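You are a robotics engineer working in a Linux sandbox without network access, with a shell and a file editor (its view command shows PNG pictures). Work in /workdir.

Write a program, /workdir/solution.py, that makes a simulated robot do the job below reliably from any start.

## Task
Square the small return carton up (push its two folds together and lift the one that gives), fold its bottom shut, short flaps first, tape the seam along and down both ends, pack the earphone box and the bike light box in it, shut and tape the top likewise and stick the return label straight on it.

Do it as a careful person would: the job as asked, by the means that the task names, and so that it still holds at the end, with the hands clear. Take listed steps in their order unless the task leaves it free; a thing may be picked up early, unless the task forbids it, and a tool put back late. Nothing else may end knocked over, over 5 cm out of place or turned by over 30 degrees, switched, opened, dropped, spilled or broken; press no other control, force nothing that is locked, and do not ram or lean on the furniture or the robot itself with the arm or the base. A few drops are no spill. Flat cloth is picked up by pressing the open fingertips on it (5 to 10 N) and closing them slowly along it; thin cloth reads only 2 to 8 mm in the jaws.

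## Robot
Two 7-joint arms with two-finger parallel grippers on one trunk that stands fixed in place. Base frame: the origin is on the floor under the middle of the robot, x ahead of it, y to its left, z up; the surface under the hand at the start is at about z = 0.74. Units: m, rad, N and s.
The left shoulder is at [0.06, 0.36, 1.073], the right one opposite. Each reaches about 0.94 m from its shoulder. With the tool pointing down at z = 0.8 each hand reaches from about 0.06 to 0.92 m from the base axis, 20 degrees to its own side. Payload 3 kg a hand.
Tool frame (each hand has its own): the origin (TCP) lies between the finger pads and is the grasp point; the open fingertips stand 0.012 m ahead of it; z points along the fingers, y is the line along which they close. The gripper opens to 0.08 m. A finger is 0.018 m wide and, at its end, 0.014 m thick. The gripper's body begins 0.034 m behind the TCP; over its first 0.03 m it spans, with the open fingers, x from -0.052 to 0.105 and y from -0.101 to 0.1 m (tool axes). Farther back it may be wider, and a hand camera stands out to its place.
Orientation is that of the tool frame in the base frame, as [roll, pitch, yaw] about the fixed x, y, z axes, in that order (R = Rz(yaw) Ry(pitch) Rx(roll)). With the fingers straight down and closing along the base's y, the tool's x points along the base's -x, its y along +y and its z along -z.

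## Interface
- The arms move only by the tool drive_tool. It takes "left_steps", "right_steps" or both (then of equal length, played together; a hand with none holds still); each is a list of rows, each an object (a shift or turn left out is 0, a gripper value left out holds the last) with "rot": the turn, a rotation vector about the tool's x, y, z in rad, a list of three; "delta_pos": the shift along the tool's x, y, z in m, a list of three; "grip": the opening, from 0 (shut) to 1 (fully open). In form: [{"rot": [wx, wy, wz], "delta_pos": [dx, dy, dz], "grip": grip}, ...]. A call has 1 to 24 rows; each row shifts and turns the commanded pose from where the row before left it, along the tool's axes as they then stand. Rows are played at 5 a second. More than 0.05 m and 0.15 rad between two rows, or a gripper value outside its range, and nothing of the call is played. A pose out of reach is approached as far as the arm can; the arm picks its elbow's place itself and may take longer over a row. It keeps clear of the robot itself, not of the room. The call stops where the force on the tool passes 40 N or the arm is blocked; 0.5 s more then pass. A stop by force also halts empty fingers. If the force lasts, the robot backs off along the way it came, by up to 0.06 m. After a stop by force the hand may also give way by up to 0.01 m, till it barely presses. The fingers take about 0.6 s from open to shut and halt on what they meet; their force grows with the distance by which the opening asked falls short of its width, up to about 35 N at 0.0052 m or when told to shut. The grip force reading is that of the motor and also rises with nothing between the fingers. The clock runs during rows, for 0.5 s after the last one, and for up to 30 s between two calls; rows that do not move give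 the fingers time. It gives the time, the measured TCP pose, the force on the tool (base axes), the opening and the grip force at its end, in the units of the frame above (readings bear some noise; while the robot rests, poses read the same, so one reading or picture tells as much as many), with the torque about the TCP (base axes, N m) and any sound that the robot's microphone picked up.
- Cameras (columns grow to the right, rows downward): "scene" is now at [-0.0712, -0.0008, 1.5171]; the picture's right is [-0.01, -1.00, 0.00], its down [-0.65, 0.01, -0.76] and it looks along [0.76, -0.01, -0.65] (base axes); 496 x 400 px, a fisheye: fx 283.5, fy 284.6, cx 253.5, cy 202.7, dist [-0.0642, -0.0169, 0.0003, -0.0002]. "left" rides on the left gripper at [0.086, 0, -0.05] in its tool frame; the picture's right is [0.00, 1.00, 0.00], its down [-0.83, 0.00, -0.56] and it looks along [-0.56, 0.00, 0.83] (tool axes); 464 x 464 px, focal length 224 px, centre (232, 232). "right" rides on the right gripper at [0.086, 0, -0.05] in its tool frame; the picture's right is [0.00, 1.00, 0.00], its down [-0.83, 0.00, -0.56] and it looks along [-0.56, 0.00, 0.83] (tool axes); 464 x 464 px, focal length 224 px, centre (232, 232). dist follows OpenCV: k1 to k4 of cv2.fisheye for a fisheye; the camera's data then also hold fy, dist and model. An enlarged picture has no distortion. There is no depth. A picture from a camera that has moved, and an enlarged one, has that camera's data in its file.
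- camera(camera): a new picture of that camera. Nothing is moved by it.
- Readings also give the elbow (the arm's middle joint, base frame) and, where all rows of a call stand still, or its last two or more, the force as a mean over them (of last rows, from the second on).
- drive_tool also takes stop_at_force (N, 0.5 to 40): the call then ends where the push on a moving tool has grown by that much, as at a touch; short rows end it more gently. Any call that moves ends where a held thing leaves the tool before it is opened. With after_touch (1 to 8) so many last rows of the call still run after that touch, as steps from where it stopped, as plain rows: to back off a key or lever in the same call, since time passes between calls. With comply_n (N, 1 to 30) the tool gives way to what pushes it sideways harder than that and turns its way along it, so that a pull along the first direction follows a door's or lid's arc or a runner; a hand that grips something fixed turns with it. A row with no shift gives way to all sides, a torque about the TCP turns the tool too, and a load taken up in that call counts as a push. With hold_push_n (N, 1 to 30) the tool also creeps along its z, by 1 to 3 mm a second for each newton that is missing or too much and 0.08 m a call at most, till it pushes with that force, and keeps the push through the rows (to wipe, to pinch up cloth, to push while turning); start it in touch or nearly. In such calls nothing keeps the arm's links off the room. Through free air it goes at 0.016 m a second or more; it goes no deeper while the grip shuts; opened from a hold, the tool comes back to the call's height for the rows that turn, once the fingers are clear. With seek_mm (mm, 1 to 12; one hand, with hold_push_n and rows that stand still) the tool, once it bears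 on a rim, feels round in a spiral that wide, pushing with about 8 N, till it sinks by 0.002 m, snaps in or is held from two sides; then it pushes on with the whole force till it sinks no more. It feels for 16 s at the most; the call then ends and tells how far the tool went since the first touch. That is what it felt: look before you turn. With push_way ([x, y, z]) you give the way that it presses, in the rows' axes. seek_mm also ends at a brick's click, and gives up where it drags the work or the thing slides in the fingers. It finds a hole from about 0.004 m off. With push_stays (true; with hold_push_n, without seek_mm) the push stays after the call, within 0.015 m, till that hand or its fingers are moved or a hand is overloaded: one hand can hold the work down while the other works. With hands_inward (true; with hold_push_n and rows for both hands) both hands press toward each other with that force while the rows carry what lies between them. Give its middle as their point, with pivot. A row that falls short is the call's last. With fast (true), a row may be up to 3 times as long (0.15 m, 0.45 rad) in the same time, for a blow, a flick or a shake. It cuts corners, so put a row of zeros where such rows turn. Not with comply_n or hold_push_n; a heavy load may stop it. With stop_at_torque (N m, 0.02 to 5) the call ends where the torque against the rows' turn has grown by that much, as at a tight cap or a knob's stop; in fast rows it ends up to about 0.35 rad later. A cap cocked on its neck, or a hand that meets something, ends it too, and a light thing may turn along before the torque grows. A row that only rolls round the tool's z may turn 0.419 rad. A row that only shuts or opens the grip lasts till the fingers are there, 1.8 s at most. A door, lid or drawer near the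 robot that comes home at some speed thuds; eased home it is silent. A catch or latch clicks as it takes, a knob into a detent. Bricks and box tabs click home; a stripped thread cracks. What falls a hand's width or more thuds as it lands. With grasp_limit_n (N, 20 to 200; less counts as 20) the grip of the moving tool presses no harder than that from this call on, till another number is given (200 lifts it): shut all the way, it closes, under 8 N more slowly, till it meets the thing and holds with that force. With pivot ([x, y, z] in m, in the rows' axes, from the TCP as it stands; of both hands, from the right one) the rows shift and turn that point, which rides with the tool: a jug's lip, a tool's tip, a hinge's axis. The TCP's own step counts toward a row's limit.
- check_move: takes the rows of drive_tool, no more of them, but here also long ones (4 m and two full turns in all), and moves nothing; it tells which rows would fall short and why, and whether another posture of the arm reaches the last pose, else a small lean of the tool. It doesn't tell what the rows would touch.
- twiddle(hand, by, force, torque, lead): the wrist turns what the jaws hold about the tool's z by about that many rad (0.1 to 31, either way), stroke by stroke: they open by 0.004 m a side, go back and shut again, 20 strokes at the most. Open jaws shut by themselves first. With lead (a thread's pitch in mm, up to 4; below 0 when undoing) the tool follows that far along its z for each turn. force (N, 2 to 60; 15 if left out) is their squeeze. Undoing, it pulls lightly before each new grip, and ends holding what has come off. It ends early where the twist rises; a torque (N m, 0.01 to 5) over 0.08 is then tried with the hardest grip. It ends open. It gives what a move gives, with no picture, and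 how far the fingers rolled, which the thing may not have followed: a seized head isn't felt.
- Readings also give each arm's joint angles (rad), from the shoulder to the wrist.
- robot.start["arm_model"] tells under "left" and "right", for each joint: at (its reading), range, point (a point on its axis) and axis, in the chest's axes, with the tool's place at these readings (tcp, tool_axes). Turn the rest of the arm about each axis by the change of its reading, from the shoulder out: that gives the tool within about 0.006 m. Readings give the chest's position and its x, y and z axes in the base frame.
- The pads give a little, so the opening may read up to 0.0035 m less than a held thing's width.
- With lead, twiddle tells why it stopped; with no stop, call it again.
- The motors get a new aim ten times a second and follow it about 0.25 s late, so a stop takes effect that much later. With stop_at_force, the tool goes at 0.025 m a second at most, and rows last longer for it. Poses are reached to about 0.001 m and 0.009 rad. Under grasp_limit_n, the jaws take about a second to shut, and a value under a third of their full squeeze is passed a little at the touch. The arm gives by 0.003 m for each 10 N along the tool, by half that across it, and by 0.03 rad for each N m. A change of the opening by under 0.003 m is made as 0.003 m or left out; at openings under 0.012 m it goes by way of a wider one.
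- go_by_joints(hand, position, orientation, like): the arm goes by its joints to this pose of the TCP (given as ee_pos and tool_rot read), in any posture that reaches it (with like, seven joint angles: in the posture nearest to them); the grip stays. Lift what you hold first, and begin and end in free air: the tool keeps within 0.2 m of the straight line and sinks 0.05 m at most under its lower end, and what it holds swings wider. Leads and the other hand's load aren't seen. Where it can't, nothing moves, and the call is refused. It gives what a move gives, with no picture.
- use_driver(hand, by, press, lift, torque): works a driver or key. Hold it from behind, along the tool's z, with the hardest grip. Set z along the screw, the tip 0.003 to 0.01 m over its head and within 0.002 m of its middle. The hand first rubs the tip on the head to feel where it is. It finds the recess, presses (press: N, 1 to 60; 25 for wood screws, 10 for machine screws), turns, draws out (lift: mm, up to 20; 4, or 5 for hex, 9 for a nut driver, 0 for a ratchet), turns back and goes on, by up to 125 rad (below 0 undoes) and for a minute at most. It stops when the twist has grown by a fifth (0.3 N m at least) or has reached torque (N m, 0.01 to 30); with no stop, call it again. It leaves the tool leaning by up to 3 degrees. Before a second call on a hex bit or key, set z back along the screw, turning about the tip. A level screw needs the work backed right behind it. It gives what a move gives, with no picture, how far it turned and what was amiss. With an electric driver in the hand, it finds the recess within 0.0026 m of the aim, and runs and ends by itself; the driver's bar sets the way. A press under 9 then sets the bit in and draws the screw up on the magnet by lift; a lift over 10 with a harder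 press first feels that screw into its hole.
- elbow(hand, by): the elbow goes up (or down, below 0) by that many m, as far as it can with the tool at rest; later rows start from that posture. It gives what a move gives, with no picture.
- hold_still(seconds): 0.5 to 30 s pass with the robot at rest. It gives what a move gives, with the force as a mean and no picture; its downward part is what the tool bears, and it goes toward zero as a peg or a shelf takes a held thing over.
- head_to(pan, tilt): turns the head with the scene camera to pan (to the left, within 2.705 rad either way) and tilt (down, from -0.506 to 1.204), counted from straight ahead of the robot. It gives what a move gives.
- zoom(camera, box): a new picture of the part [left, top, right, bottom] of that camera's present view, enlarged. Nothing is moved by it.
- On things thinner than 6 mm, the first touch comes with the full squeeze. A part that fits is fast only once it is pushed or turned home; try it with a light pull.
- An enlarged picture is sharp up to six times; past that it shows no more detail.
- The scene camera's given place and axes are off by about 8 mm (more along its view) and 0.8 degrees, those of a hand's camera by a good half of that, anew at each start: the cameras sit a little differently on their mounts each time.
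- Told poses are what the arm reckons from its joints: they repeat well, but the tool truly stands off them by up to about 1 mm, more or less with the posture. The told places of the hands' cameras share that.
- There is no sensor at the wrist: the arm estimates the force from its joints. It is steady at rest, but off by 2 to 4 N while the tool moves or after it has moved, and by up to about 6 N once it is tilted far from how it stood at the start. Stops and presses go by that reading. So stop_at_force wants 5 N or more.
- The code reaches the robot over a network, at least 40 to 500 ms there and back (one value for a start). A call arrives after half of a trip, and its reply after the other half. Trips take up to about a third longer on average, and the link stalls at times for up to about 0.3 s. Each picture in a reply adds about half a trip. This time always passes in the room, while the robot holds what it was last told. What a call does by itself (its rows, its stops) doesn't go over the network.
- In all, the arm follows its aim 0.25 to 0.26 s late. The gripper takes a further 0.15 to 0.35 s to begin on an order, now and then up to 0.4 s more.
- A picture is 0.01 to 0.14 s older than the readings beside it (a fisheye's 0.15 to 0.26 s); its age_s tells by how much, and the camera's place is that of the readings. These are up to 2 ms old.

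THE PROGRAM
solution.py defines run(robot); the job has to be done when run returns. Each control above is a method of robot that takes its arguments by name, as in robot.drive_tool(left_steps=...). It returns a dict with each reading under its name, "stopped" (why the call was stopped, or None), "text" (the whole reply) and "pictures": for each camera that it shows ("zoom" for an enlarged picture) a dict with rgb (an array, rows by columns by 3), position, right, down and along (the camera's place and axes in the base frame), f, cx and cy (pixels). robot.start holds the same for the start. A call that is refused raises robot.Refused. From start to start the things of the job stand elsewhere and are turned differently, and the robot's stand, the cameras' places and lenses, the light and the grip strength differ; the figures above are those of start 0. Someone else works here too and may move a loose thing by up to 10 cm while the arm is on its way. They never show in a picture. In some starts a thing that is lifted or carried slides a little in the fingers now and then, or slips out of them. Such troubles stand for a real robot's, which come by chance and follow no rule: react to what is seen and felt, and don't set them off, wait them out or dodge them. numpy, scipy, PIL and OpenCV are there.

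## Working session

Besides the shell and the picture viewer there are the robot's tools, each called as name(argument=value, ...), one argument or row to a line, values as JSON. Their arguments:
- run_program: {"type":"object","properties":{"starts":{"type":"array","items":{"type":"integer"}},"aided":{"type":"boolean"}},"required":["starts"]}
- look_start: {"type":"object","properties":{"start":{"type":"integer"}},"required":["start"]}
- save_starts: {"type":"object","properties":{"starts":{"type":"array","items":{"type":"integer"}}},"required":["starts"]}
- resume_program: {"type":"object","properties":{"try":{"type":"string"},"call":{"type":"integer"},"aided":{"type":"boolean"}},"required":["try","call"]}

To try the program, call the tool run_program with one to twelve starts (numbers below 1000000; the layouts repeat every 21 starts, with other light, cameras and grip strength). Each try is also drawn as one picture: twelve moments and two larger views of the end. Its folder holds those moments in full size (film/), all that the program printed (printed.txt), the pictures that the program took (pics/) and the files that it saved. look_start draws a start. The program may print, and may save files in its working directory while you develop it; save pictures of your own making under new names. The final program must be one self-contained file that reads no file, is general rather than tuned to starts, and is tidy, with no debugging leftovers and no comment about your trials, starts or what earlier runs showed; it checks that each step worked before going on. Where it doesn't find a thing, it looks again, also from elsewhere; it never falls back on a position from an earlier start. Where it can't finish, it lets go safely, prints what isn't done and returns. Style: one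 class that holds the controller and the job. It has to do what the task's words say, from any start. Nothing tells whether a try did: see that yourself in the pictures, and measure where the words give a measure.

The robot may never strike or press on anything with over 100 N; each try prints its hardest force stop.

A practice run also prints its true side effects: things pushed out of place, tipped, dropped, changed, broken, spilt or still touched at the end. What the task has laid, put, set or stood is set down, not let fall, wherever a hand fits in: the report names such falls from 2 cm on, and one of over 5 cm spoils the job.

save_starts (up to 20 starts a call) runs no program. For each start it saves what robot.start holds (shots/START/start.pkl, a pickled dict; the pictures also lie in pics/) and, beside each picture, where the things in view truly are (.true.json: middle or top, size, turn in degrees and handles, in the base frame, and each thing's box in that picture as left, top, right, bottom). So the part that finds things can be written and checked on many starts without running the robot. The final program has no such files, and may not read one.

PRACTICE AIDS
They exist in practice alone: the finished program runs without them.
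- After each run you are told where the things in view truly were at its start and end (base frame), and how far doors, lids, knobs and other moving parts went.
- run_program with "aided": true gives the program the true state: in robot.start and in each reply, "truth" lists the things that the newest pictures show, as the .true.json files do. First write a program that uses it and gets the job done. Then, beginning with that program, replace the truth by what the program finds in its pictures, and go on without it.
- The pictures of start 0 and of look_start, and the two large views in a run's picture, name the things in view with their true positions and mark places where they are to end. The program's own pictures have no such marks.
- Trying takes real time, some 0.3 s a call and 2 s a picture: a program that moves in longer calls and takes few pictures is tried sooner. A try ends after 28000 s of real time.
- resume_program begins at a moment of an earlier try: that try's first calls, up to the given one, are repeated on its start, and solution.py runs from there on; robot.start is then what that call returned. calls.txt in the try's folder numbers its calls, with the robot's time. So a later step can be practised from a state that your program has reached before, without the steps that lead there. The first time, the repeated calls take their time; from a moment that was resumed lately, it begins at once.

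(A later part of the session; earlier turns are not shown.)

```bash
cd /workdir; sed -n 1,420p job.py
```

```text
"""Squares, folds, tapes, packs and labels the small return carton with two arms."""
from types import SimpleNamespace

import cv2
import numpy as np
from scipy.spatial.transform import Rotation

Trouble = RuntimeError

# The robot. Lengths are in metres, angles in degrees, joint angles in radians.
HANDS = ('left', 'right')
SIDE = {'left': 1, 'right': -1}
HOME = {'left': [-0.13, -0.36, 0.0, 2.25, 0.0, 1.27, -0.13], 'right': [0.33, -0.37, -0.17, 2.25, -0.06, 1.27, 0.18]}
LOOKOUTS = ((0.5, 0.3, 1.16, 180), (0.6, 0.3, 1.12, 140), (0.55, 0.16, 1.2, 180), (0.62, 0.22, 1.1, 215))
SHOULDER = np.array([0.06, 0.36])
TIP = 0.012
CAMERA = np.array([0.086, 0.0, -0.05])

# The carton: its measures, the height of its upper hinges in each stance and the angles at which its flaps rest.
TABLE = 0.74
HALF_L, HALF_W, WALL, FLAP, CARD = 0.11, 0.075, 0.096, 0.076, 0.0035
RIMS = {'flat': TABLE + 0.045, 'lying': TABLE + 0.12, 'bottom up': TABLE + FLAP + WALL, 'upright': TABLE + CARD + WALL}
OPEN, SPREAD, FOLDED, SHUT = (0, 0, 0, 0), (-28, -28, 0, 0), (52, 52, 88, 88), (90, 90, 90, 90)
SHORT_FOLD = 69

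# The boxes (width, length, height), the tape gun and the label.
BOXES = {'earphone box': (0.054, 0.088, 0.034), 'bike light box': (0.046, 0.115, 0.040)}
PACKING_TILT = 16
GUN_GRIP = np.array([-0.051, -0.017, TABLE + 0.029])
GUN_UPRIGHT = np.array([[0.0, 1, 0], [0, 0, 1], [1, 0, 0]])
ROLLER = np.array([-0.191, -0.0345, 0.0])
ROLLER_R, HANDLE_WIDTH, GUN_LEAN, TAIL = 0.011, 0.022, 88, 0.056
LABEL_HALF, LABEL_TAB, LABEL_PITCH, FEEDER = (0.05, 0.033), 0.03, 60, 0.815

# How far each thing's tint stands out from the table's.
CONTRAST = {'carton': 0.118, 'tape': 0.45, 'earphone box': 1.0, 'bike light box': 0.8, 'tape gun': 1.1, 'label': 0.9}


# -------------------------------------------------------------------- geometry

def vec(*values):
    return np.array(values, float)


def up(height):
    return vec(0, 0, height)


def sin(degrees):
    return np.sin(np.radians(degrees))


def cos(degrees):
    return np.cos(np.radians(degrees))


def turning(rotation_vector):
    return Rotation.from_rotvec(rotation_vector, degrees=True).as_matrix()


def rx(degrees):
    return turning([degrees, 0, 0])


def ry(degrees):
    return turning([0, degrees, 0])


def rz(degrees):
    return turning([0, 0, degrees])


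def wrap(angle, period=360.0, middle=0.0):
    return (angle - middle + period / 2) % period - period / 2 + middle


def down(camera_side, tilt=0.0):
    """Fingers down, the hand camera toward an azimuth and raised by a tilt."""
    return rz(camera_side) @ np.diag([1.0, -1.0, -1.0]) @ ry(tilt)


def bearing(hand, x, y):
    """The direction from a hand's shoulder to a spot."""
    return np.degrees(np.arctan2(y - SHOULDER[1] * SIDE[hand], x - SHOULDER[0]))


def stretch(hand, x, y):
    """The distance from a hand's shoulder to a spot, seen from above."""
    return np.hypot(y - SHOULDER[1] * SIDE[hand], x - SHOULDER[0])


def pressing(hand, point, camera_side):
    """The pose of a shut hand whose fingertips bear on a point; it leans as far as the reach needs."""
    lean = np.clip((stretch(hand, *point[:2]) - 0.76) / 0.003, 0, 40)
    axes = turning(rz(bearing(hand, *point[:2])) @ vec(0, -lean, 0)) @ down(camera_side)
    return point - TIP * axes[:, 2] + up(abs(axes[2, :2]) @ vec(0.009, 0.011)), axes, 0.0


def frame(x, y, yaw, z=0.0):
    """A place on the table, which carries points and hand poses (position, axes, opening) to and from the base frame."""
    origin, axes = vec(x, y, z), rz(yaw)
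    return SimpleNamespace(x=x, y=y, yaw=yaw, origin=origin, axes=axes,
                           point=lambda p: origin + p @ axes.T, local=lambda p: (p - origin) @ axes,
                           pose=lambda p, turn, opening=None: (origin + axes @ p, axes @ turn, opening))


def between(start, goal, share):
    return frame(*(vec(start.x, start.y, start.yaw) * (1 - share) + vec(goal.x, goal.y, goal.yaw) * share))


def close(one, other, distance, angle):
    return np.hypot(one.x - other.x, one.y - other.y) < distance and abs(one.yaw - other.yaw) < angle


# -------------------------------------------------------------------- shapes, as lists of convex solids

def block(xs, ys, zs):
    return np.array([(x, y, z) for x in xs for y in ys for z in zs], float)


def span(half, middle=0.0):
    return middle - half, middle + half


def placed(solids, x, y, yaw, z=0.0):
    axes = rz(yaw)
    return [solid @ axes.T + vec(x, y, z) for solid in solids]


def sleeve(shear, lower, upper):
    """The carton's walls and flaps about its middle. Flap angles run: left, right, near, far."""
    solids = []
    sides = ((90, HALF_L, HALF_W, 0.0), (-90, HALF_L, HALF_W, 0.0), (180, HALF_W, HALF_L, 0.004), (0, HALF_W, HALF_L, 0.004))
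    for (turn, half, out, drop), low, high in zip(sides, lower, upper):
        panels = [block((0, CARD), span(half + CARD / 2), span(WALL / 2 - drop / 2))]
        for side, angle in ((-1, low), (1, high)):
            flap = block((0, CARD), span(half - 0.002), (0, FLAP)) @ ry(-angle).T + up(WALL / 2 - drop)
            panels.append(flap * vec(1, 1, side))
        solids += placed([panel + vec(out, 0, 0) for panel in panels], 0, 0, turn)
    return [solid @ np.array([[1, 0, 0], [sin(shear), cos(shear), 0], [0, 0, 1]]) for solid in solids]


def carton_shape(stance, flaps):
    """The carton in a stance and with its upper flaps at given angles, by its place and its shear."""
    def shape(x, y, yaw, shear=0.0):
        if stance == 'flat':
            return placed([block(span(FLAP + WALL / 2), span(HALF_L + HALF_W - CARD), (0, 0.012)),
                           block(span(WALL / 2), span(HALF_L + HALF_W), (0, 0.012))], x, y, yaw, TABLE)
        if stance == 'lying':
            solids = [solid[:, [2, 0, 1]] for solid in sleeve(shear, OPEN, OPEN)]
            return placed(solids, x, y, yaw, TABLE + CARD + HALF_W * cos(shear))
        return placed(sleeve(shear, OPEN if stance == 'bottom up' else SHUT, flaps), x, y, yaw, RIMS[stance] - WALL / 2)
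    return shape


def slab_shape(half_length, half_width, *levels):
    return lambda x, y, yaw: placed([block(span(half_length), span(half_width), levels)], x, y, yaw)


def handle_solid():
    return block((-0.1005, 0.029), span(0.0104), span(0.0155, 0.001))


def gun_shape(x, y, yaw):
    hub = [(0.0367 + 0.0366 * cos(a), 0.009 + 0.0366 * sin(a), TABLE + 0.058) for a in range(0, 360, 20)]
    return placed([handle_solid() + GUN_GRIP, np.array(hub)], x, y, yaw)


def model(kind):
    """The shape of a loose thing, the level of its plan, the period of its turn and the hand that looks for it."""
    if kind in BOXES:
        width, length, height = BOXES[kind]
        return slab_shape(length / 2, width / 2, TABLE, TABLE + height), TABLE + height / 2, 180, 'left'
    if kind == 'label':
        return slab_shape(*LABEL_HALF, FEEDER + 0.0015), FEEDER, 180, 'right'
    return gun_shape, TABLE + 0.05, 360, 'right'


# -------------------------------------------------------------------- pictures

def project(picture, points):
    local = (points - picture.position) @ picture.axes
    return picture.centre + picture.f * local[..., :2] / np.maximum(local[..., 2:], 1e-3)


def sample(image, pixels):
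    flat = pixels.reshape(-1, pixels.shape[-2], 2).astype(np.float32)
    return cv2.remap(image, flat, None, cv2.INTER_LINEAR, borderValue=[np.nan] * 3).reshape(pixels.shape[:-1] + image.shape[2:])


def colours(picture, points):
    return sample(cv2.blur(picture.rgb, (3, 3)), project(picture, points))


def cover(picture, solids):
    mask = np.zeros(picture.rgb.shape[:2], np.float32)
    for solid in solids:
        hull = cv2.convexHull(np.clip(project(picture, solid), -3000, 3000).astype(np.float32))
        cv2.fillConvexPoly(mask, np.round(hull * 16).astype(np.int32), 1.0, shift=4)
    return mask


def grid(z, step):
    xs, ys = np.meshgrid(np.arange(0.45, 1.06, step), np.arange(-0.66, 0.68, step), indexing='ij')
    return np.dstack([xs, ys, np.full_like(xs, z)])


def tint(rgb, kind):
    r, g, b = np.moveaxis(np.log(rgb + 2.0), -1, 0)
    return {'carton': 2 * g - r - b, 'tape': g - b, 'earphone box': b - np.maximum(r, g),
            'bike light box': g - np.maximum(r, b), 'tape gun': r - g - np.maximum(g - b, 0),
            'label': np.minimum(g, b)}[kind] / CONTRAST[kind]


def likeness(picture, kind):
    """A function that tells how much a colour is that of a kind of thing: 0 for the table's, 1 for the thing's."""
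    table = sample(cv2.blur(picture.rgb, (5, 5)), project(picture, grid(TABLE, 0.01)[12:50, 20:122]))
    table = table[np.isfinite(table[..., 0])]
    level = np.percentile(tint(table, kind), 35 if kind == 'carton' else 50) if table.size else 0
    return lambda rgb: np.clip(np.nan_to_num(tint(rgb, kind) - level), -0.3, 1.3)


def share_like(picture, kind, points, least=0.5):
    """The share of some points that show a kind of thing's colour."""
    return np.mean(likeness(picture, kind)(colours(picture, points[None])) > least)


def outline(picture, solids, piece):
    """Pieces of the solids' common outline, as weights on their corners, with outward normals and chords."""
    corners = np.vstack(solids)
    pixels = project(picture, corners)
    weights, chords, first = [], [], 0
    for solid in solids:
        hull = first + cv2.convexHull(pixels[first:first + len(solid)].astype(np.float32), returnPoints=False)[:, 0]
        first += len(solid)
        for i, j in zip(hull, np.roll(hull, -1)):
            count = int(np.linalg.norm(corners[j] - corners[i]) / piece + 0.6)
            for share in (np.arange(count) + 0.5) / max(count, 1):
                weights.append(np.bincount([i, j], [1 - share, share], len(corners)))
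                chords.append((pixels[j] - pixels[i]) / count)
    weights, chords = np.array(weights), np.array(chords)
    normals = chords[:, ::-1] * vec(1, -1) / (np.linalg.norm(chords, axis=1, keepdims=True) + 1e-9)
    beyond = project(picture, weights @ corners) + 2 * normals
    free = sample(cover(picture, solids), beyond[None])[0] < 0.1
    return weights[free], normals[free], chords[free]


def edges(picture, like, pixels, normals, chords, step):
    """Where a thing's colour ends near pieces of its outline, in pixels outward, and how clearly."""
    along = chords[:, None, None] * np.linspace(-0.45, 0.45, 9)[:, None]
    across = normals[:, None, None] * (step[:, None] * np.arange(-20, 21))[..., None, None]
    profile = sample(picture.rgb, pixels[:, None, None] + along + across).mean(2)
    profile[~np.isfinite(profile).all((1, 2))] = 0
    alike = like(profile)
    best = 6 + np.cumsum(alike - alike.mean(1, keepdims=True), 1)[:, 6:34].argmax(1)
    near = np.take_along_axis(profile, (best[:, None] + np.arange(-5, 7))[..., None], 1)
    inner, outer = near[:, :3].mean(1), near[:, -3:].mean(1)
    way = inner - outer - 0.7 * (inner - outer).mean(1, keepdims=True)
    inside = np.einsum('nkc,nc->nk', near - outer[:, None], way) / (((inner - outer) * way).sum(1, keepdims=True) + 1e-6)
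    return (best - 25.5 + np.clip(inside, 0, 1).sum(1)) * step, like(inner) - like(outer)


def fit(views, guess, spread, reaches, piece):
    """Adjusts values till the shape of each view (picture, likeness, shape) lies on the edges in its picture.
    Also gives the share of the outlines that does."""
    values, spread, quality = vec(*guess), vec(*spread), 0.0
    for reach in reaches:
        found = []
        for picture, like, shape in views:
            solids = shape(*values)
            weights, normals, chords = outline(picture, solids, piece)
            if len(weights) == 0:
                return values, 0.0
            points = weights @ np.vstack(solids)
            pixels = project(picture, points)
            scale = picture.f / np.maximum((points - picture.position) @ picture.axes[:, 2], 1e-3)
            miss, clarity = edges(picture, like, pixels, normals, chords, np.maximum(0.6, reach / 14 * scale))
            moves = [project(picture, weights @ np.vstack(shape(*(values + 1e-3 * step)))) - pixels for step in np.diag(spread)]
            found.append(np.column_stack([miss / scale, clarity, (np.array(moves) * normals).sum(2).T / scale[:, None] / 1e-3]))
        miss, clarity, slope = np.hsplit(np.vstack(found), [1, 2])
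        change = np.zeros((len(values), 1))
        for width in (1.0, 0.5, 0.3, 0.2, 0.15):
            weight = np.clip(2.5 * clarity - 0.3, 0, 1) / ((width * reach) ** 2 + (miss - slope @ change) ** 2)
            change = np.linalg.solve(slope.T @ (weight * slope) + np.eye(len(values)),
                                     slope.T @ (weight * miss) - ((values - guess) / spread)[:, None])
        values += change[:, 0] * spread
        quality = np.mean((clarity > 0.3) & (abs(miss - slope @ change) < 0.8 * reach))
    return values, quality


def spots(pictures, kind, shape, z, period, leftmost=1.0):
    """For each turn of a shape: how well its plan matches the pictures on a level, and its best place."""
    step = 0.004
    points = grid(z, step)
    plan = np.min([np.clip(likeness(picture, kind)(colours(picture, points)), 0, 1) for picture in pictures], 0)
    gaps = np.ones((5, 5) if kind in ('carton', 'tape gun') else (11, 11))
    plan = cv2.morphologyEx(plan, cv2.MORPH_CLOSE, gaps) * (points[..., 1] < leftmost)
    found = []
    for yaw in np.arange(-period / 2, period / 2, 5):
        mask = np.zeros((131, 131), np.uint8)
        solids = shape(0, 0, yaw)
        for solid in [np.vstack(solids)] if kind == 'carton' else solids:
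            cv2.fillConvexPoly(mask, cv2.convexHull(np.round(solid[:, 1::-1] / step + 65).astype(np.int32)), 1)
        ring = cv2.dilate(mask, np.ones((9, 9))) - mask
        score = cv2.filter2D(plan, -1, mask / mask.sum() - ring / ring.sum(), borderType=cv2.BORDER_CONSTANT)
        where = np.unravel_index(score.argmax(), score.shape)
        found.append((score[where], (*points[where][:2], yaw)))
    return found


class Job:
    """Drives the robot and does the job, step by step, looking after each step whether it worked."""

    def __init__(self, robot):
        self.robot = robot
        self.mishaps = (Trouble, robot.Refused)
        self.now = robot.start
        self.aim = {hand: (self.position(hand), self.axes(hand)) for hand in HANDS}
        self.heard = ''
        self.mounts = {hand: (np.zeros(3), np.zeros(3)) for hand in HANDS}
        self.pictures = []
        self.things = {}
        self.carton = frame(0.7, 0.0, 0.0)
        self.stance, self.flaps, self.shear = 'flat', OPEN, 0.0
        self.front_is_left = True
        self.gun_line = 0.0
        self.gun_home = None
        self.gun_slide = np.zeros(2)
        self.idle_load = np.zeros(4)
        self.taped = set()
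        self.packed = {}
        self.carried = None

    # ---------------------------------------------------------------- motion

    def position(self, hand):
        return np.array(self.now[hand + '_ee_pos'], float)

    def axes(self, hand):
        return Rotation.from_euler('xyz', self.now[hand + '_tool_rot']).as_matrix()

    def force(self, hand):
        return np.array(self.now.get(hand + '_mean force') or self.now[hand + '_ft_force'], float)

    def opening(self, hand):
        return self.now[hand + '_grip_width']

    def lag(self, hand):
        """How far something holds a hand off its aim."""
        return self.position(hand) - self.aim[hand][0]

    def note(self, reply):
        self.now = reply
        self.heard += ' '.join(line for line in reply['text'].splitlines() if line.startswith('heard'))
        return reply

    def plan(self, paths, step, turn):
        """Cuts way points (position, axes, opening) into rows; also gives the aim after each row."""
        rows, aims = {hand: [] for hand in paths}, {hand: [] for hand in paths}
        last = {hand: self.aim[hand] for hand in paths}
        for k in range(max(len(path) for path in paths.values())):
            legs, count = {}, 1
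            for hand, path in paths.items():
                p, axes, opening = (tuple(path[min(k, len(path) - 1)]) + (None, None))[:3]
                shift = p - last[hand][0]
                spin = np.zeros(3) if axes is None else Rotation.from_matrix(last[hand][1].T @ axes).as_rotvec()
                legs[hand] = shift, spin, opening
                count = max(count, int(np.ceil(max(np.linalg.norm(shift) / step, np.linalg.norm(spin) / turn) - 1e-6)))
            for hand, (shift, spin, opening) in legs.items():
                for _ in range(count):
                    p, axes = last[hand]
                    row = {'delta_pos': (axes.T @ shift / count).tolist(), 'rot': (spin / count).tolist()}
                    if opening is not None:
                        row['grip'] = float(np.clip(opening / 0.08, 0, 1))
                    last[hand] = p + shift / count, axes @ Rotation.from_rotvec(spin / count).as_matrix()
                    rows[hand].append(row)
                    aims[hand].append(last[hand])
        return rows, aims

    def move(self, left=None, right=None, step=0.04, turn=0.14, rest=0, slack=0.01, **options):
        """Moves one hand or both through way points. A stop is trouble, and so is ending over slack short."""
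        paths = {hand: way if isinstance(way, list) else [way] for hand, way in zip(HANDS, (left, right)) if way is not None}
        rows, aims = self.plan(paths, step, turn)
        for hand in paths:
            rows[hand] += [{'delta_pos': [0.0, 0.0, 0.0]}] * rest
            aims[hand] += aims[hand][-1:] * rest
        total = len(next(iter(rows.values())))
        size = int(np.ceil(total / np.ceil(total / 24)))
        for first in range(0, total, size):
            steps = {hand + '_steps': rows[hand][first:first + size] for hand in paths}
            resting = {hand: (self.position(hand), self.axes(hand)) for hand in HANDS if hand not in paths}
            reply = self.note(self.robot.drive_tool(**steps, **options))
            short = [hand for hand in paths if hand + ' hand out of reach' in reply['text']]
            for hand in paths:
                arrived = not reply['stopped'] and hand not in short
                self.aim[hand] = aims[hand][min(first + size, total) - 1] if arrived else (self.position(hand), self.axes(hand))
            if reply['stopped']:
                self.aim.update(resting)
                if 'left the tool' in reply['stopped']:
                    self.carried = None
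                raise Trouble(reply['stopped'])
            if any(np.linalg.norm(self.position(hand) - aims[hand][-1][0]) > slack for hand in short):
                raise Trouble('the %s hand cannot reach its aim' % short[0])
            if short:
                return

    def go(self, hand, *ways, **options):
        self.move(**{hand: list(ways)}, **options)

    def both(self, *ways, **options):
        """Moves both hands through way points, each given as a pose for either hand."""
        self.move(**{hand: [way[hand] for way in ways] for hand in HANDS}, **options)

    def shift(self, hand, by, **options):
        self.go(hand, (self.aim[hand][0] + by,), **options)

    def jump(self, hand, pose, like):
        """Goes to a pose by the joints, in the posture nearest to the given one."""
        turn = Rotation.from_matrix(pose[1] @ ry(1e-3)).as_euler('xyz')
        try:
```

```bash
cd /workdir; sed -n 420,800p job.py
```

```text
        try:
            reply = self.robot.go_by_joints(hand=hand, position=pose[0].tolist(), orientation=turn.tolist(), like=list(like))
        except self.robot.Refused:
            self.go(hand, pose[:2], step=0.03, turn=0.08)
            return
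        self.note(reply)
        self.aim[hand] = (self.position(hand), self.axes(hand)) if reply['stopped'] else pose[:2]
        if reply['stopped']:
            raise Trouble(reply['stopped'])

    def raise_elbow(self):
        """Keeps the right elbow from swinging out toward the wall."""
        self.note(self.robot.elbow(hand='right', by=0.15))

    def grip(self, hand, opening, limit=None):
        options = {} if limit is None else {'grasp_limit_n': limit}
        self.note(self.robot.drive_tool(**{hand + '_steps': [{'grip': opening / 0.08}]}, **options))

    def wait(self, seconds):
        self.note(self.robot.hold_still(seconds=seconds))

    @staticmethod
    def parked(hand):
        return vec(0.5, 0.3 * SIDE[hand], 1.16), down(180)

    def is_parked(self, hand):
        return np.linalg.norm(self.aim[hand][0] - self.parked(hand)[0]) < 0.002

    def park(self, *hands):
        """Takes hands up and out of the way, and their arms into the usual posture."""
        paths = {}
        for hand in hands:
            x, y, z = self.aim[hand][0]
            wound_up = abs(self.now[hand + '_joint angles'][6] - HOME[hand][6]) > 2.4
            if not self.is_parked(hand):
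                paths[hand] = [(vec(min(x, 0.74), y, max(z, self.rim + 0.11, 0.95)),)] + [self.parked(hand)] * (not wound_up)
        if paths:
            self.move(**paths)
        for hand in hands:
            if not self.is_parked(hand) or abs(self.now[hand + '_joint angles'][2] - HOME[hand][2]) > 0.15:
                self.jump(hand, self.parked(hand), HOME[hand])

    def withdraw(self, hand):
        """Opens a hand a little, draws it back along its fingers and parks it."""
        if self.is_parked(hand):
            return
        p, axes = self.aim[hand]
        back = p - 0.06 * axes[:, 2]
        self.grip(hand, min(0.08, self.opening(hand) + 0.03))
        self.go(hand, (back,), (vec(back[0], back[1], max(back[2], 1.06)),), step=0.025, slack=1.0)
        self.jump(hand, self.parked(hand), HOME[hand])

    def let_go(self):
        """After a mishap: sets down what a hand still carries and frees both hands."""
        carried, self.carried = self.carried, None
        remedies = [lambda hand=hand: self.withdraw(hand) for hand in HANDS * 2]
        if carried and self.opening(carried.hand) > 0.015:
            remedies.insert(0, carried.set_down)
        for remedy in remedies:
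            try:
                remedy()
            except self.mishaps as mishap:
                print('While letting go:', mishap)

    def attempt(self, action, *args):
        """Does something and tells whether it went without a mishap."""
        try:
            action(*args)
        except self.mishaps as mishap:
            print('Mishap:', mishap)
            self.let_go()
            return False
        return True

    # ---------------------------------------------------------------- looking

    @property
    def rim(self):
        return RIMS[self.stance]

    def picture(self, hand):
        """A new picture of a hand's camera, placed as the camera truly sits on its mount."""
        shot = self.robot.camera(camera=hand)['pictures'][hand]
        tcp, tool = self.position(hand), self.axes(hand)
        shift, turn = self.mounts[hand]
        spin = tool @ turning(turn) @ tool.T
        return SimpleNamespace(rgb=np.asarray(shot['rgb'], np.float32), f=shot['f'], centre=vec(shot['cx'], shot['cy']) - 0.5,
                               position=tcp + spin @ (vec(*shot['position']) + tool @ shift - tcp),
                               axes=spin @ np.array([shot['right'], shot['down'], shot['along']]).T, tcp=tcp, tool=tool)

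    def calibrate_by_pads(self, hand):
        """Finds how far a camera sits off its told place from where it sees its own finger pads."""
        picture, inner = self.picture(hand), self.opening(hand) / 2
        pads = [block(span(0.009), (side * inner, side * (inner + 0.0085)), span(0.009)) for side in (1, -1)]

        def shape(*shift):
            return [picture.tcp + (pad - vec(*shift)) @ picture.tool.T for pad in pads]

        def like(rgb):
            return np.clip((2.6 - rgb.mean(-1) / dark) / 1.6, -0.3, 1.3)

        dark = np.percentile(picture.rgb.mean(2)[cover(picture, shape(0, 0, 0)) > 0], 30) + 1e-3
        shift, quality = fit([(picture, like, shape)], [0] * 3, [0.005] * 3, (0.012, 0.008, 0.005, 0.003, 0.002, 0.002), 0.003)
        if quality > 0.4:
            self.mounts[hand] = shift, np.zeros(3)
        self.report('pads %s %s %.2f' % (hand, np.round(shift * 1000, 1), quality))

    def calibrate_by_carton(self, pictures):
        """Finds how each camera is turned on its mount from pairs of pictures of the flat carton."""
        def view(picture, first):
            def shape(x, y, yaw, *turns):
                spin = picture.tool @ turning(turns[first:first + 3]) @ picture.tool.T
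                return [picture.tcp + (solid - picture.tcp) @ spin for solid in carton_shape('flat', OPEN)(x, y, yaw)]
            return picture, likeness(picture, 'carton'), shape

        views = [view(picture, 3 * (k % 2)) for k, picture in enumerate(pictures)]
        values, quality = fit(views, [self.carton.x, self.carton.y, self.carton.yaw] + [0] * 6, [0.02, 0.02, 5] + [0.3] * 6,
                              (0.02, 0.012, 0.008, 0.005, 0.004, 0.003), 0.02)
        if quality > 0.5:
            self.mounts = {hand: (self.mounts[hand][0], turn) for hand, turn in zip(HANDS, (values[3:6], values[6:]))}
        self.report('mounts %s %.2f' % (np.round(values[3:], 2), quality))

    def see(self, kind, hand):
        """Looks for a loose thing in a new picture and tells whether it is there."""
        shape, level, period, _ = model(kind)
        picture = self.picture(hand)
        guesses = spots([picture], kind, shape, level, period, self.gun_line - 0.05 if kind == 'label' else 1.0)
        best, known = max(guesses), self.things.get(kind)
        rivals = [best, max((score, guess) for score, guess in guesses if abs(wrap(guess[2] - best[1][2], period)) > 60)]
        if known:
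            rivals.append((best[0] - 0.15, (known.x, known.y, known.yaw)))
        views, reaches = [(picture, likeness(picture, kind), shape)], (0.018, 0.012, 0.008, 0.005, 0.004, 0.003)
        fits = [(score, guess, *fit(views, guess, (0.02, 0.02, 10), reaches, 0.008)) for score, guess in rivals]
        score, guess, values, quality = max(fits, key=lambda found: found[0] + found[3])
        found = score > 0.3 and (kind in BOXES or score + quality > 1.05)
        if found:
            x, y, yaw = values if quality > 0.4 else guess
            middle = 55 + bearing('right', x, y) if kind == 'tape gun' else 90 * (kind in BOXES)
            self.things[kind] = frame(x, y, wrap(yaw, period, middle), FEEDER if kind == 'label' else 0)
        self.report('see %s %.2f %.2f %s' % (kind, score, quality, found))
        return found

    def search(self, kind):
        """Looks over the table for a loose thing, from one place after another."""
        for hand in sorted(HANDS, key=lambda hand: hand != model(kind)[3]):
            self.park(hand)
            for x, y, z, side in LOOKOUTS:
                self.go(hand, (vec(x, y * SIDE[hand], z), down(side * SIDE[hand]), 0.08), rest=2, slack=1.0)
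                if self.see(kind, hand):
                    self.park(hand)
                    return
            self.park(hand)
        raise Trouble('the %s is not to be seen' % kind)

    def approach(self, kind, hover):
        """Hovers over a loose thing until a close picture shows it where the hand expects it, and gives its place."""
        _, _, period, hand = model(kind)
        for _ in range(4):
            expected = self.things[kind]
            hover(expected)
            if not self.see(kind, hand):
                self.withdraw(hand)
                self.search(kind)
                continue
            found = self.things[kind]
            if close(frame(found.x, found.y, wrap(found.yaw, period, expected.yaw)), expected, 0.02, 15):
                return found
        raise Trouble('the %s does not stay in its place' % kind)

    def view_carton(self, azimuth):
        """Pictures of the carton from the left and the right, each from an azimuth counted from straight ahead."""
        distance, slant = (0.46, 34) if self.stance == 'flat' else (0.42, 42)
        middle = 0 if self.stance in ('flat', 'lying') else self.work_place().yaw
        poses = {}
        for hand in HANDS:
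            side = middle + SIDE[hand] * azimuth
            camera = self.carton.point(up(self.rim - 0.04)) + distance * rz(side) @ vec(sin(slant), 0, cos(slant))
            poses[hand] = camera - down(side, 26 - slant) @ CAMERA, down(side, 26 - slant), 0.08
        self.both(poses, rest=2, slack=1.0)
        return [self.picture(hand) for hand in HANDS]

    def match_carton(self, pictures, states):
        """The quality, place, shear and state (stance, flaps) that fit pictures best; what is expected is favoured."""
        likes = [likeness(picture, 'carton') for picture in pictures]

        def match(state, guess, favour):
            views = [(picture, like, carton_shape(*state)) for picture, like in zip(pictures, likes)]
            (x, y, yaw, shear), quality = fit(views, guess, (0.02, 0.02, 8, 3), (0.04, 0.03, 0.02, 0.012, 0.008, 0.005, 0.004), 0.02)
            return quality + favour + 0.03 * (state == states[0]), frame(x, y, wrap(yaw, 180, self.carton.yaw)), shear, state

        def places(state, shear):
            return spots(pictures, 'carton', lambda *place: carton_shape(*state)(*place, shear), RIMS[state[0]] - 0.04, 180)[::3]

        forms = [(state, shear) for state in states for shear in ((0, -45, -80) if state[0] == 'lying' else (0,))]
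        matches = [match(state, (self.carton.x, self.carton.y, self.carton.yaw, shear), 0) for state, shear in forms]
        if max(found[0] for found in matches) < 0.65:
            matches += [match(state, (*place, shear), -0.06) for state, shear in forms for _, place in places(state, shear)]
        return max(matches, key=lambda found: found[0])

    def find_carton(self, *states):
        """Finds where the carton is and which of some states it is in; the first is the expected one."""
        self.park(*HANDS)
        for azimuth, least in ((130, 0.5), (105, 0.42), (140, 0.4), (120, 0.35)):
            self.pictures = self.view_carton(azimuth)
            quality, place, shear, state = self.match_carton(self.pictures, states or [(self.stance, self.flaps)])
            self.report('match %.2f %.1f %s' % (quality, shear, state))
            if quality > least:
                in_full_view = close(place, self.carton, 0.05, 360)
                self.carton, self.shear, (self.stance, self.flaps) = place, shear, state
                if in_full_view:
                    self.report('found carton')
                    return
        raise Trouble('the carton is not to be seen')

    def survey(self):
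        """Calibrates the hand cameras and finds all things."""
        self.both({hand: (*self.parked(hand), 0.08) for hand in HANDS}, rest=2)
        for hand in HANDS:
            self.calibrate_by_pads(hand)
        overview = [self.picture(hand) for hand in HANDS]
        self.carton = self.match_carton(overview, [('flat', OPEN)])[1]
        self.find_carton()
        self.calibrate_by_carton(overview + self.pictures + self.view_carton(90))
        self.search('tape gun')
        self.gun_home = self.things['tape gun']
        self.gun_line = self.gun_home.y
        for kind in ('label', *BOXES):
            self.search(kind)
        self.gun_line += self.gun_crowding()

    # ---------------------------------------------------------------- places

    def squaring_place(self):
        return frame(0.655, max(0.035, self.gun_line + 0.32), 0)

    def work_place(self):
        """Where the carton is folded and taped: clear of the gun, its seam toward the right arm."""
        y = np.clip(self.gun_line + 0.22, 0.0, 0.09)
        return frame(0.64 - 0.15 * y, y, -18 + 75 * y)

    def box_row(self):
        return max(0.445, self.squaring_place().y + 0.33)

    def at(self, x, y, z, axes, opening=None):
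        """A pose given along the carton's seam, across it and above the hinges of its long flaps."""
        return self.carton.pose(vec(x, y, self.rim + z), axes, opening)

    # ---------------------------------------------------------------- boxes

    @staticmethod
    def box_grip(name, box, tilt):
        """The grip on a box from above and its lean along the box; with no tilt given it leans as the reach needs."""
        outward = bearing('left', box.x, box.y)
        side, across, depth = wrap(box.yaw, 180, outward + 72), 0.0, -0.001
        if tilt is None:
            lean = np.clip((stretch('left', box.x, box.y) - 0.765) / 0.0042, 0, 15)
            tilt, across, depth = lean * cos(side - outward), lean * sin(side - outward), 0.008
        return box.point(up(TABLE + BOXES[name][2] - depth)), down(side, tilt) @ rx(-across), tilt

    def draw_box_nearer(self, name):
        """Presses on a box that lies too far off for a grip and slides it within reach."""
        def on_top(box, height):
            return pressing('left', box.point(up(TABLE + BOXES[name][2] + height)), bearing('left', box.x, box.y) + 10)

        def hover(box):
            p, axes, _ = on_top(box, 0.06)
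            self.go('left', (p - 0.06 * axes[:, 2], axes), rest=2, slack=0.05)

        self.go('left', (vec(0.6, 0.36, 1.02), down(100), 0.08))
        start = self.approach(name, hover)
        goal = frame(0.82, max(start.y, 0.26), 0)
        self.go('left', on_top(start, 0.012), step=0.015, rest=2)
        self.go('left', on_top(start, -0.002), step=0.004, rest=2)
        self.report('box pressed')
        self.go('left', *[on_top(between(start, goal, share), -0.002) for share in np.linspace(0.1, 1, 10)], step=0.012, rest=1)
        self.report('box drawn')
        self.go('left', on_top(goal, 0.08), step=0.02)

    def take_box(self, name, tilt=None):
        """Grips a box gently and lifts it. Gives how far the hand is above the box's foot, and the box's height."""
        def hover(box):
            p, axes, _ = self.box_grip(name, box, tilt)
            self.go('left', (p - 0.1 * axes[:, 2] * vec(1, 1, 0) + up(0.1), axes), rest=2)

        self.go('left', (vec(0.6, 0.36, 1.02), down(100), 0.08))
        p, axes, tilt = self.box_grip(name, self.approach(name, hover), tilt)
        self.go('left', (p - 0.045 * axes[:, 2], axes), (p, axes), step=0.02, rest=1)
        self.grip('left', 0.0, limit=20)
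        self.report('gripped ' + name)
        width, _, height = BOXES[name]
        if not height - 0.005 < self.opening('left') < width + 0.006:
            raise Trouble('the %s is not in the hand' % name)
        on_its_side = self.opening('left') < (width + height) / 2 - 0.002
        self.carried = SimpleNamespace(hand='left', set_down=lambda: self.put_box_aside(name, p[2], tilt))
        self.shift('left', up(0.02), step=0.01)
        self.shift('left', up(0.03) - 0.04 * axes[:, 2] * vec(1, 1, 0), step=0.02)
        return p[2] - TABLE, width if on_its_side else height

    def put_box_aside(self, name, height, tilt):
        """Sets the carried box down in the row to the left of the carton, away from the other box."""
        others = [self.things[other].origin for other in BOXES if other != name and other not in self.packed]
        places = [vec(x, self.box_row(), 0) for x in (0.63, 0.76, 0.695, 0.80)]
        place = max(places, key=lambda p: min([np.linalg.norm(p - other) for other in others] + [0.125]))
        x, y, z = self.aim['left'][0]
        if y < 0.3 and self.stance == 'upright':
            self.shift('left', up(max(0.0, 0.98 - z)), step=0.02)
        self.go('left', (place + up(self.aim['left'][0][2]), down(90, tilt)), (place + up(height + 0.03),))
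        self.go('left', (place + up(height + 0.003),), step=0.015, rest=1)
        self.carried = None
        self.grip('left', 0.08)
        self.shift('left', up(0.1))

    def move_box(self, name):
        self.take_box(name)
        self.carried.set_down()

    def set_aside(self, name, nearest):
        """Sees to it that a box lies within easy reach and no farther right than a line."""
        for tries_left in range(7, -1, -1):
            self.search(name)
            box = self.things[name]
            if box.y > nearest and box.x < 0.81:
                return
            if tries_left:
                self.attempt(self.draw_box_nearer if stretch('left', box.x, box.y) > 0.803 else self.move_box, name)
        raise Trouble('the %s cannot be set aside' % name)

    def clear_work_area(self):
        for name in sorted(BOXES, key=lambda name: self.things[name].x):
            self.set_aside(name, self.box_row() - 0.03)

    # ---------------------------------------------------------------- squaring

    def slide_flat(self):
        """Presses on the flat carton with both hands and slides it square in front of the robot."""
        start, goal = self.carton, self.squaring_place()

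        def hands(place, height):
            return {hand: pressing(hand, place.point(vec(-0.02, 0.125 * SIDE[hand], TABLE + 2 * CARD + height)), 90 * SIDE[hand])
                    for hand in HANDS}

        aside = frame(start.x, max(start.y, 0.3 * start.y + 0.7 * goal.y), start.yaw)
        self.both(hands(start, 0.17), hands(start, 0.015))
        self.both(hands(start, -0.002), step=0.005, rest=2)
        self.both(*[hands(between(aside, goal, share), -0.002) for share in np.linspace(0, 1, 6)], step=0.012, rest=1)
        self.both(hands(goal, 0.08), step=0.02)
        self.carton = goal

    def push_folds_together(self):
        """Pushes the two folds together, lifts the right one and bends the tube past square till it stays."""
        first = 2 if self.stance == 'flat' else max(2, 89 + self.shear)
        x, y = self.carton.x, self.carton.y + HALF_W * cos(first)
        tube = min(y, 0.11)

        def base(angle):
            return np.interp(angle, [max(first, 15), max(first + 6, 48)], [y, tube])

        def right(angle, gap=0.0, height=0.0):
            hinge = vec(x, base(angle) - HALF_L - 2 * HALF_W * cos(angle), TABLE + CARD + 2 * HALF_W * sin(angle))
            return hinge + vec(0, -0.007 - gap, 0.0115 + height), down(-90, np.interp(angle, [84, 88], [-5, 0])), 0.055

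        def left(angle, gap=0.0, height=0.0):
            edge = vec(x, base(angle) + HALF_L + 0.0025 + gap, TABLE + height + np.interp(angle, [0, 40, 85], [0.0035, 0.006, 0.028]))
            axes = down(90, -np.interp(angle, [0, 45, 85], [8, 10, 38]))
            return edge - axes @ vec(-0.009, 0, TIP), axes, 0.055

        def hands(angle, gap=None, height=0.0):
            gap = -np.interp(angle, [8, 30, 50], [0.009, 0.002, 0.0]) if gap is None else gap
            return {'left': left(angle, gap, height), 'right': right(angle, gap, height)}

        self.both(hands(first, 0.012, 0.06))
        self.both(hands(first, 0.012, 0.007), step=0.02, rest=1)
        self.both(hands(first, 0.012), hands(first, 0.0), hands(first), step=0.002, rest=1)
        self.report('squeezed')
        self.stance = 'lying'
        for angles in ([3, 4, 5, 6, 8, 10, 12, 15, 18], range(21, 52, 3), range(54, 85, 3)):
            self.both(*[hands(max(angle, first)) for angle in angles], rest=2)
        self.go('right', right(88, 0.001, -0.0065), step=0.002, rest=2)
        self.report('pinned')
        if self.lag('right')[2] < 0.003:
            raise Trouble('the fold has slipped from the fingers')
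```

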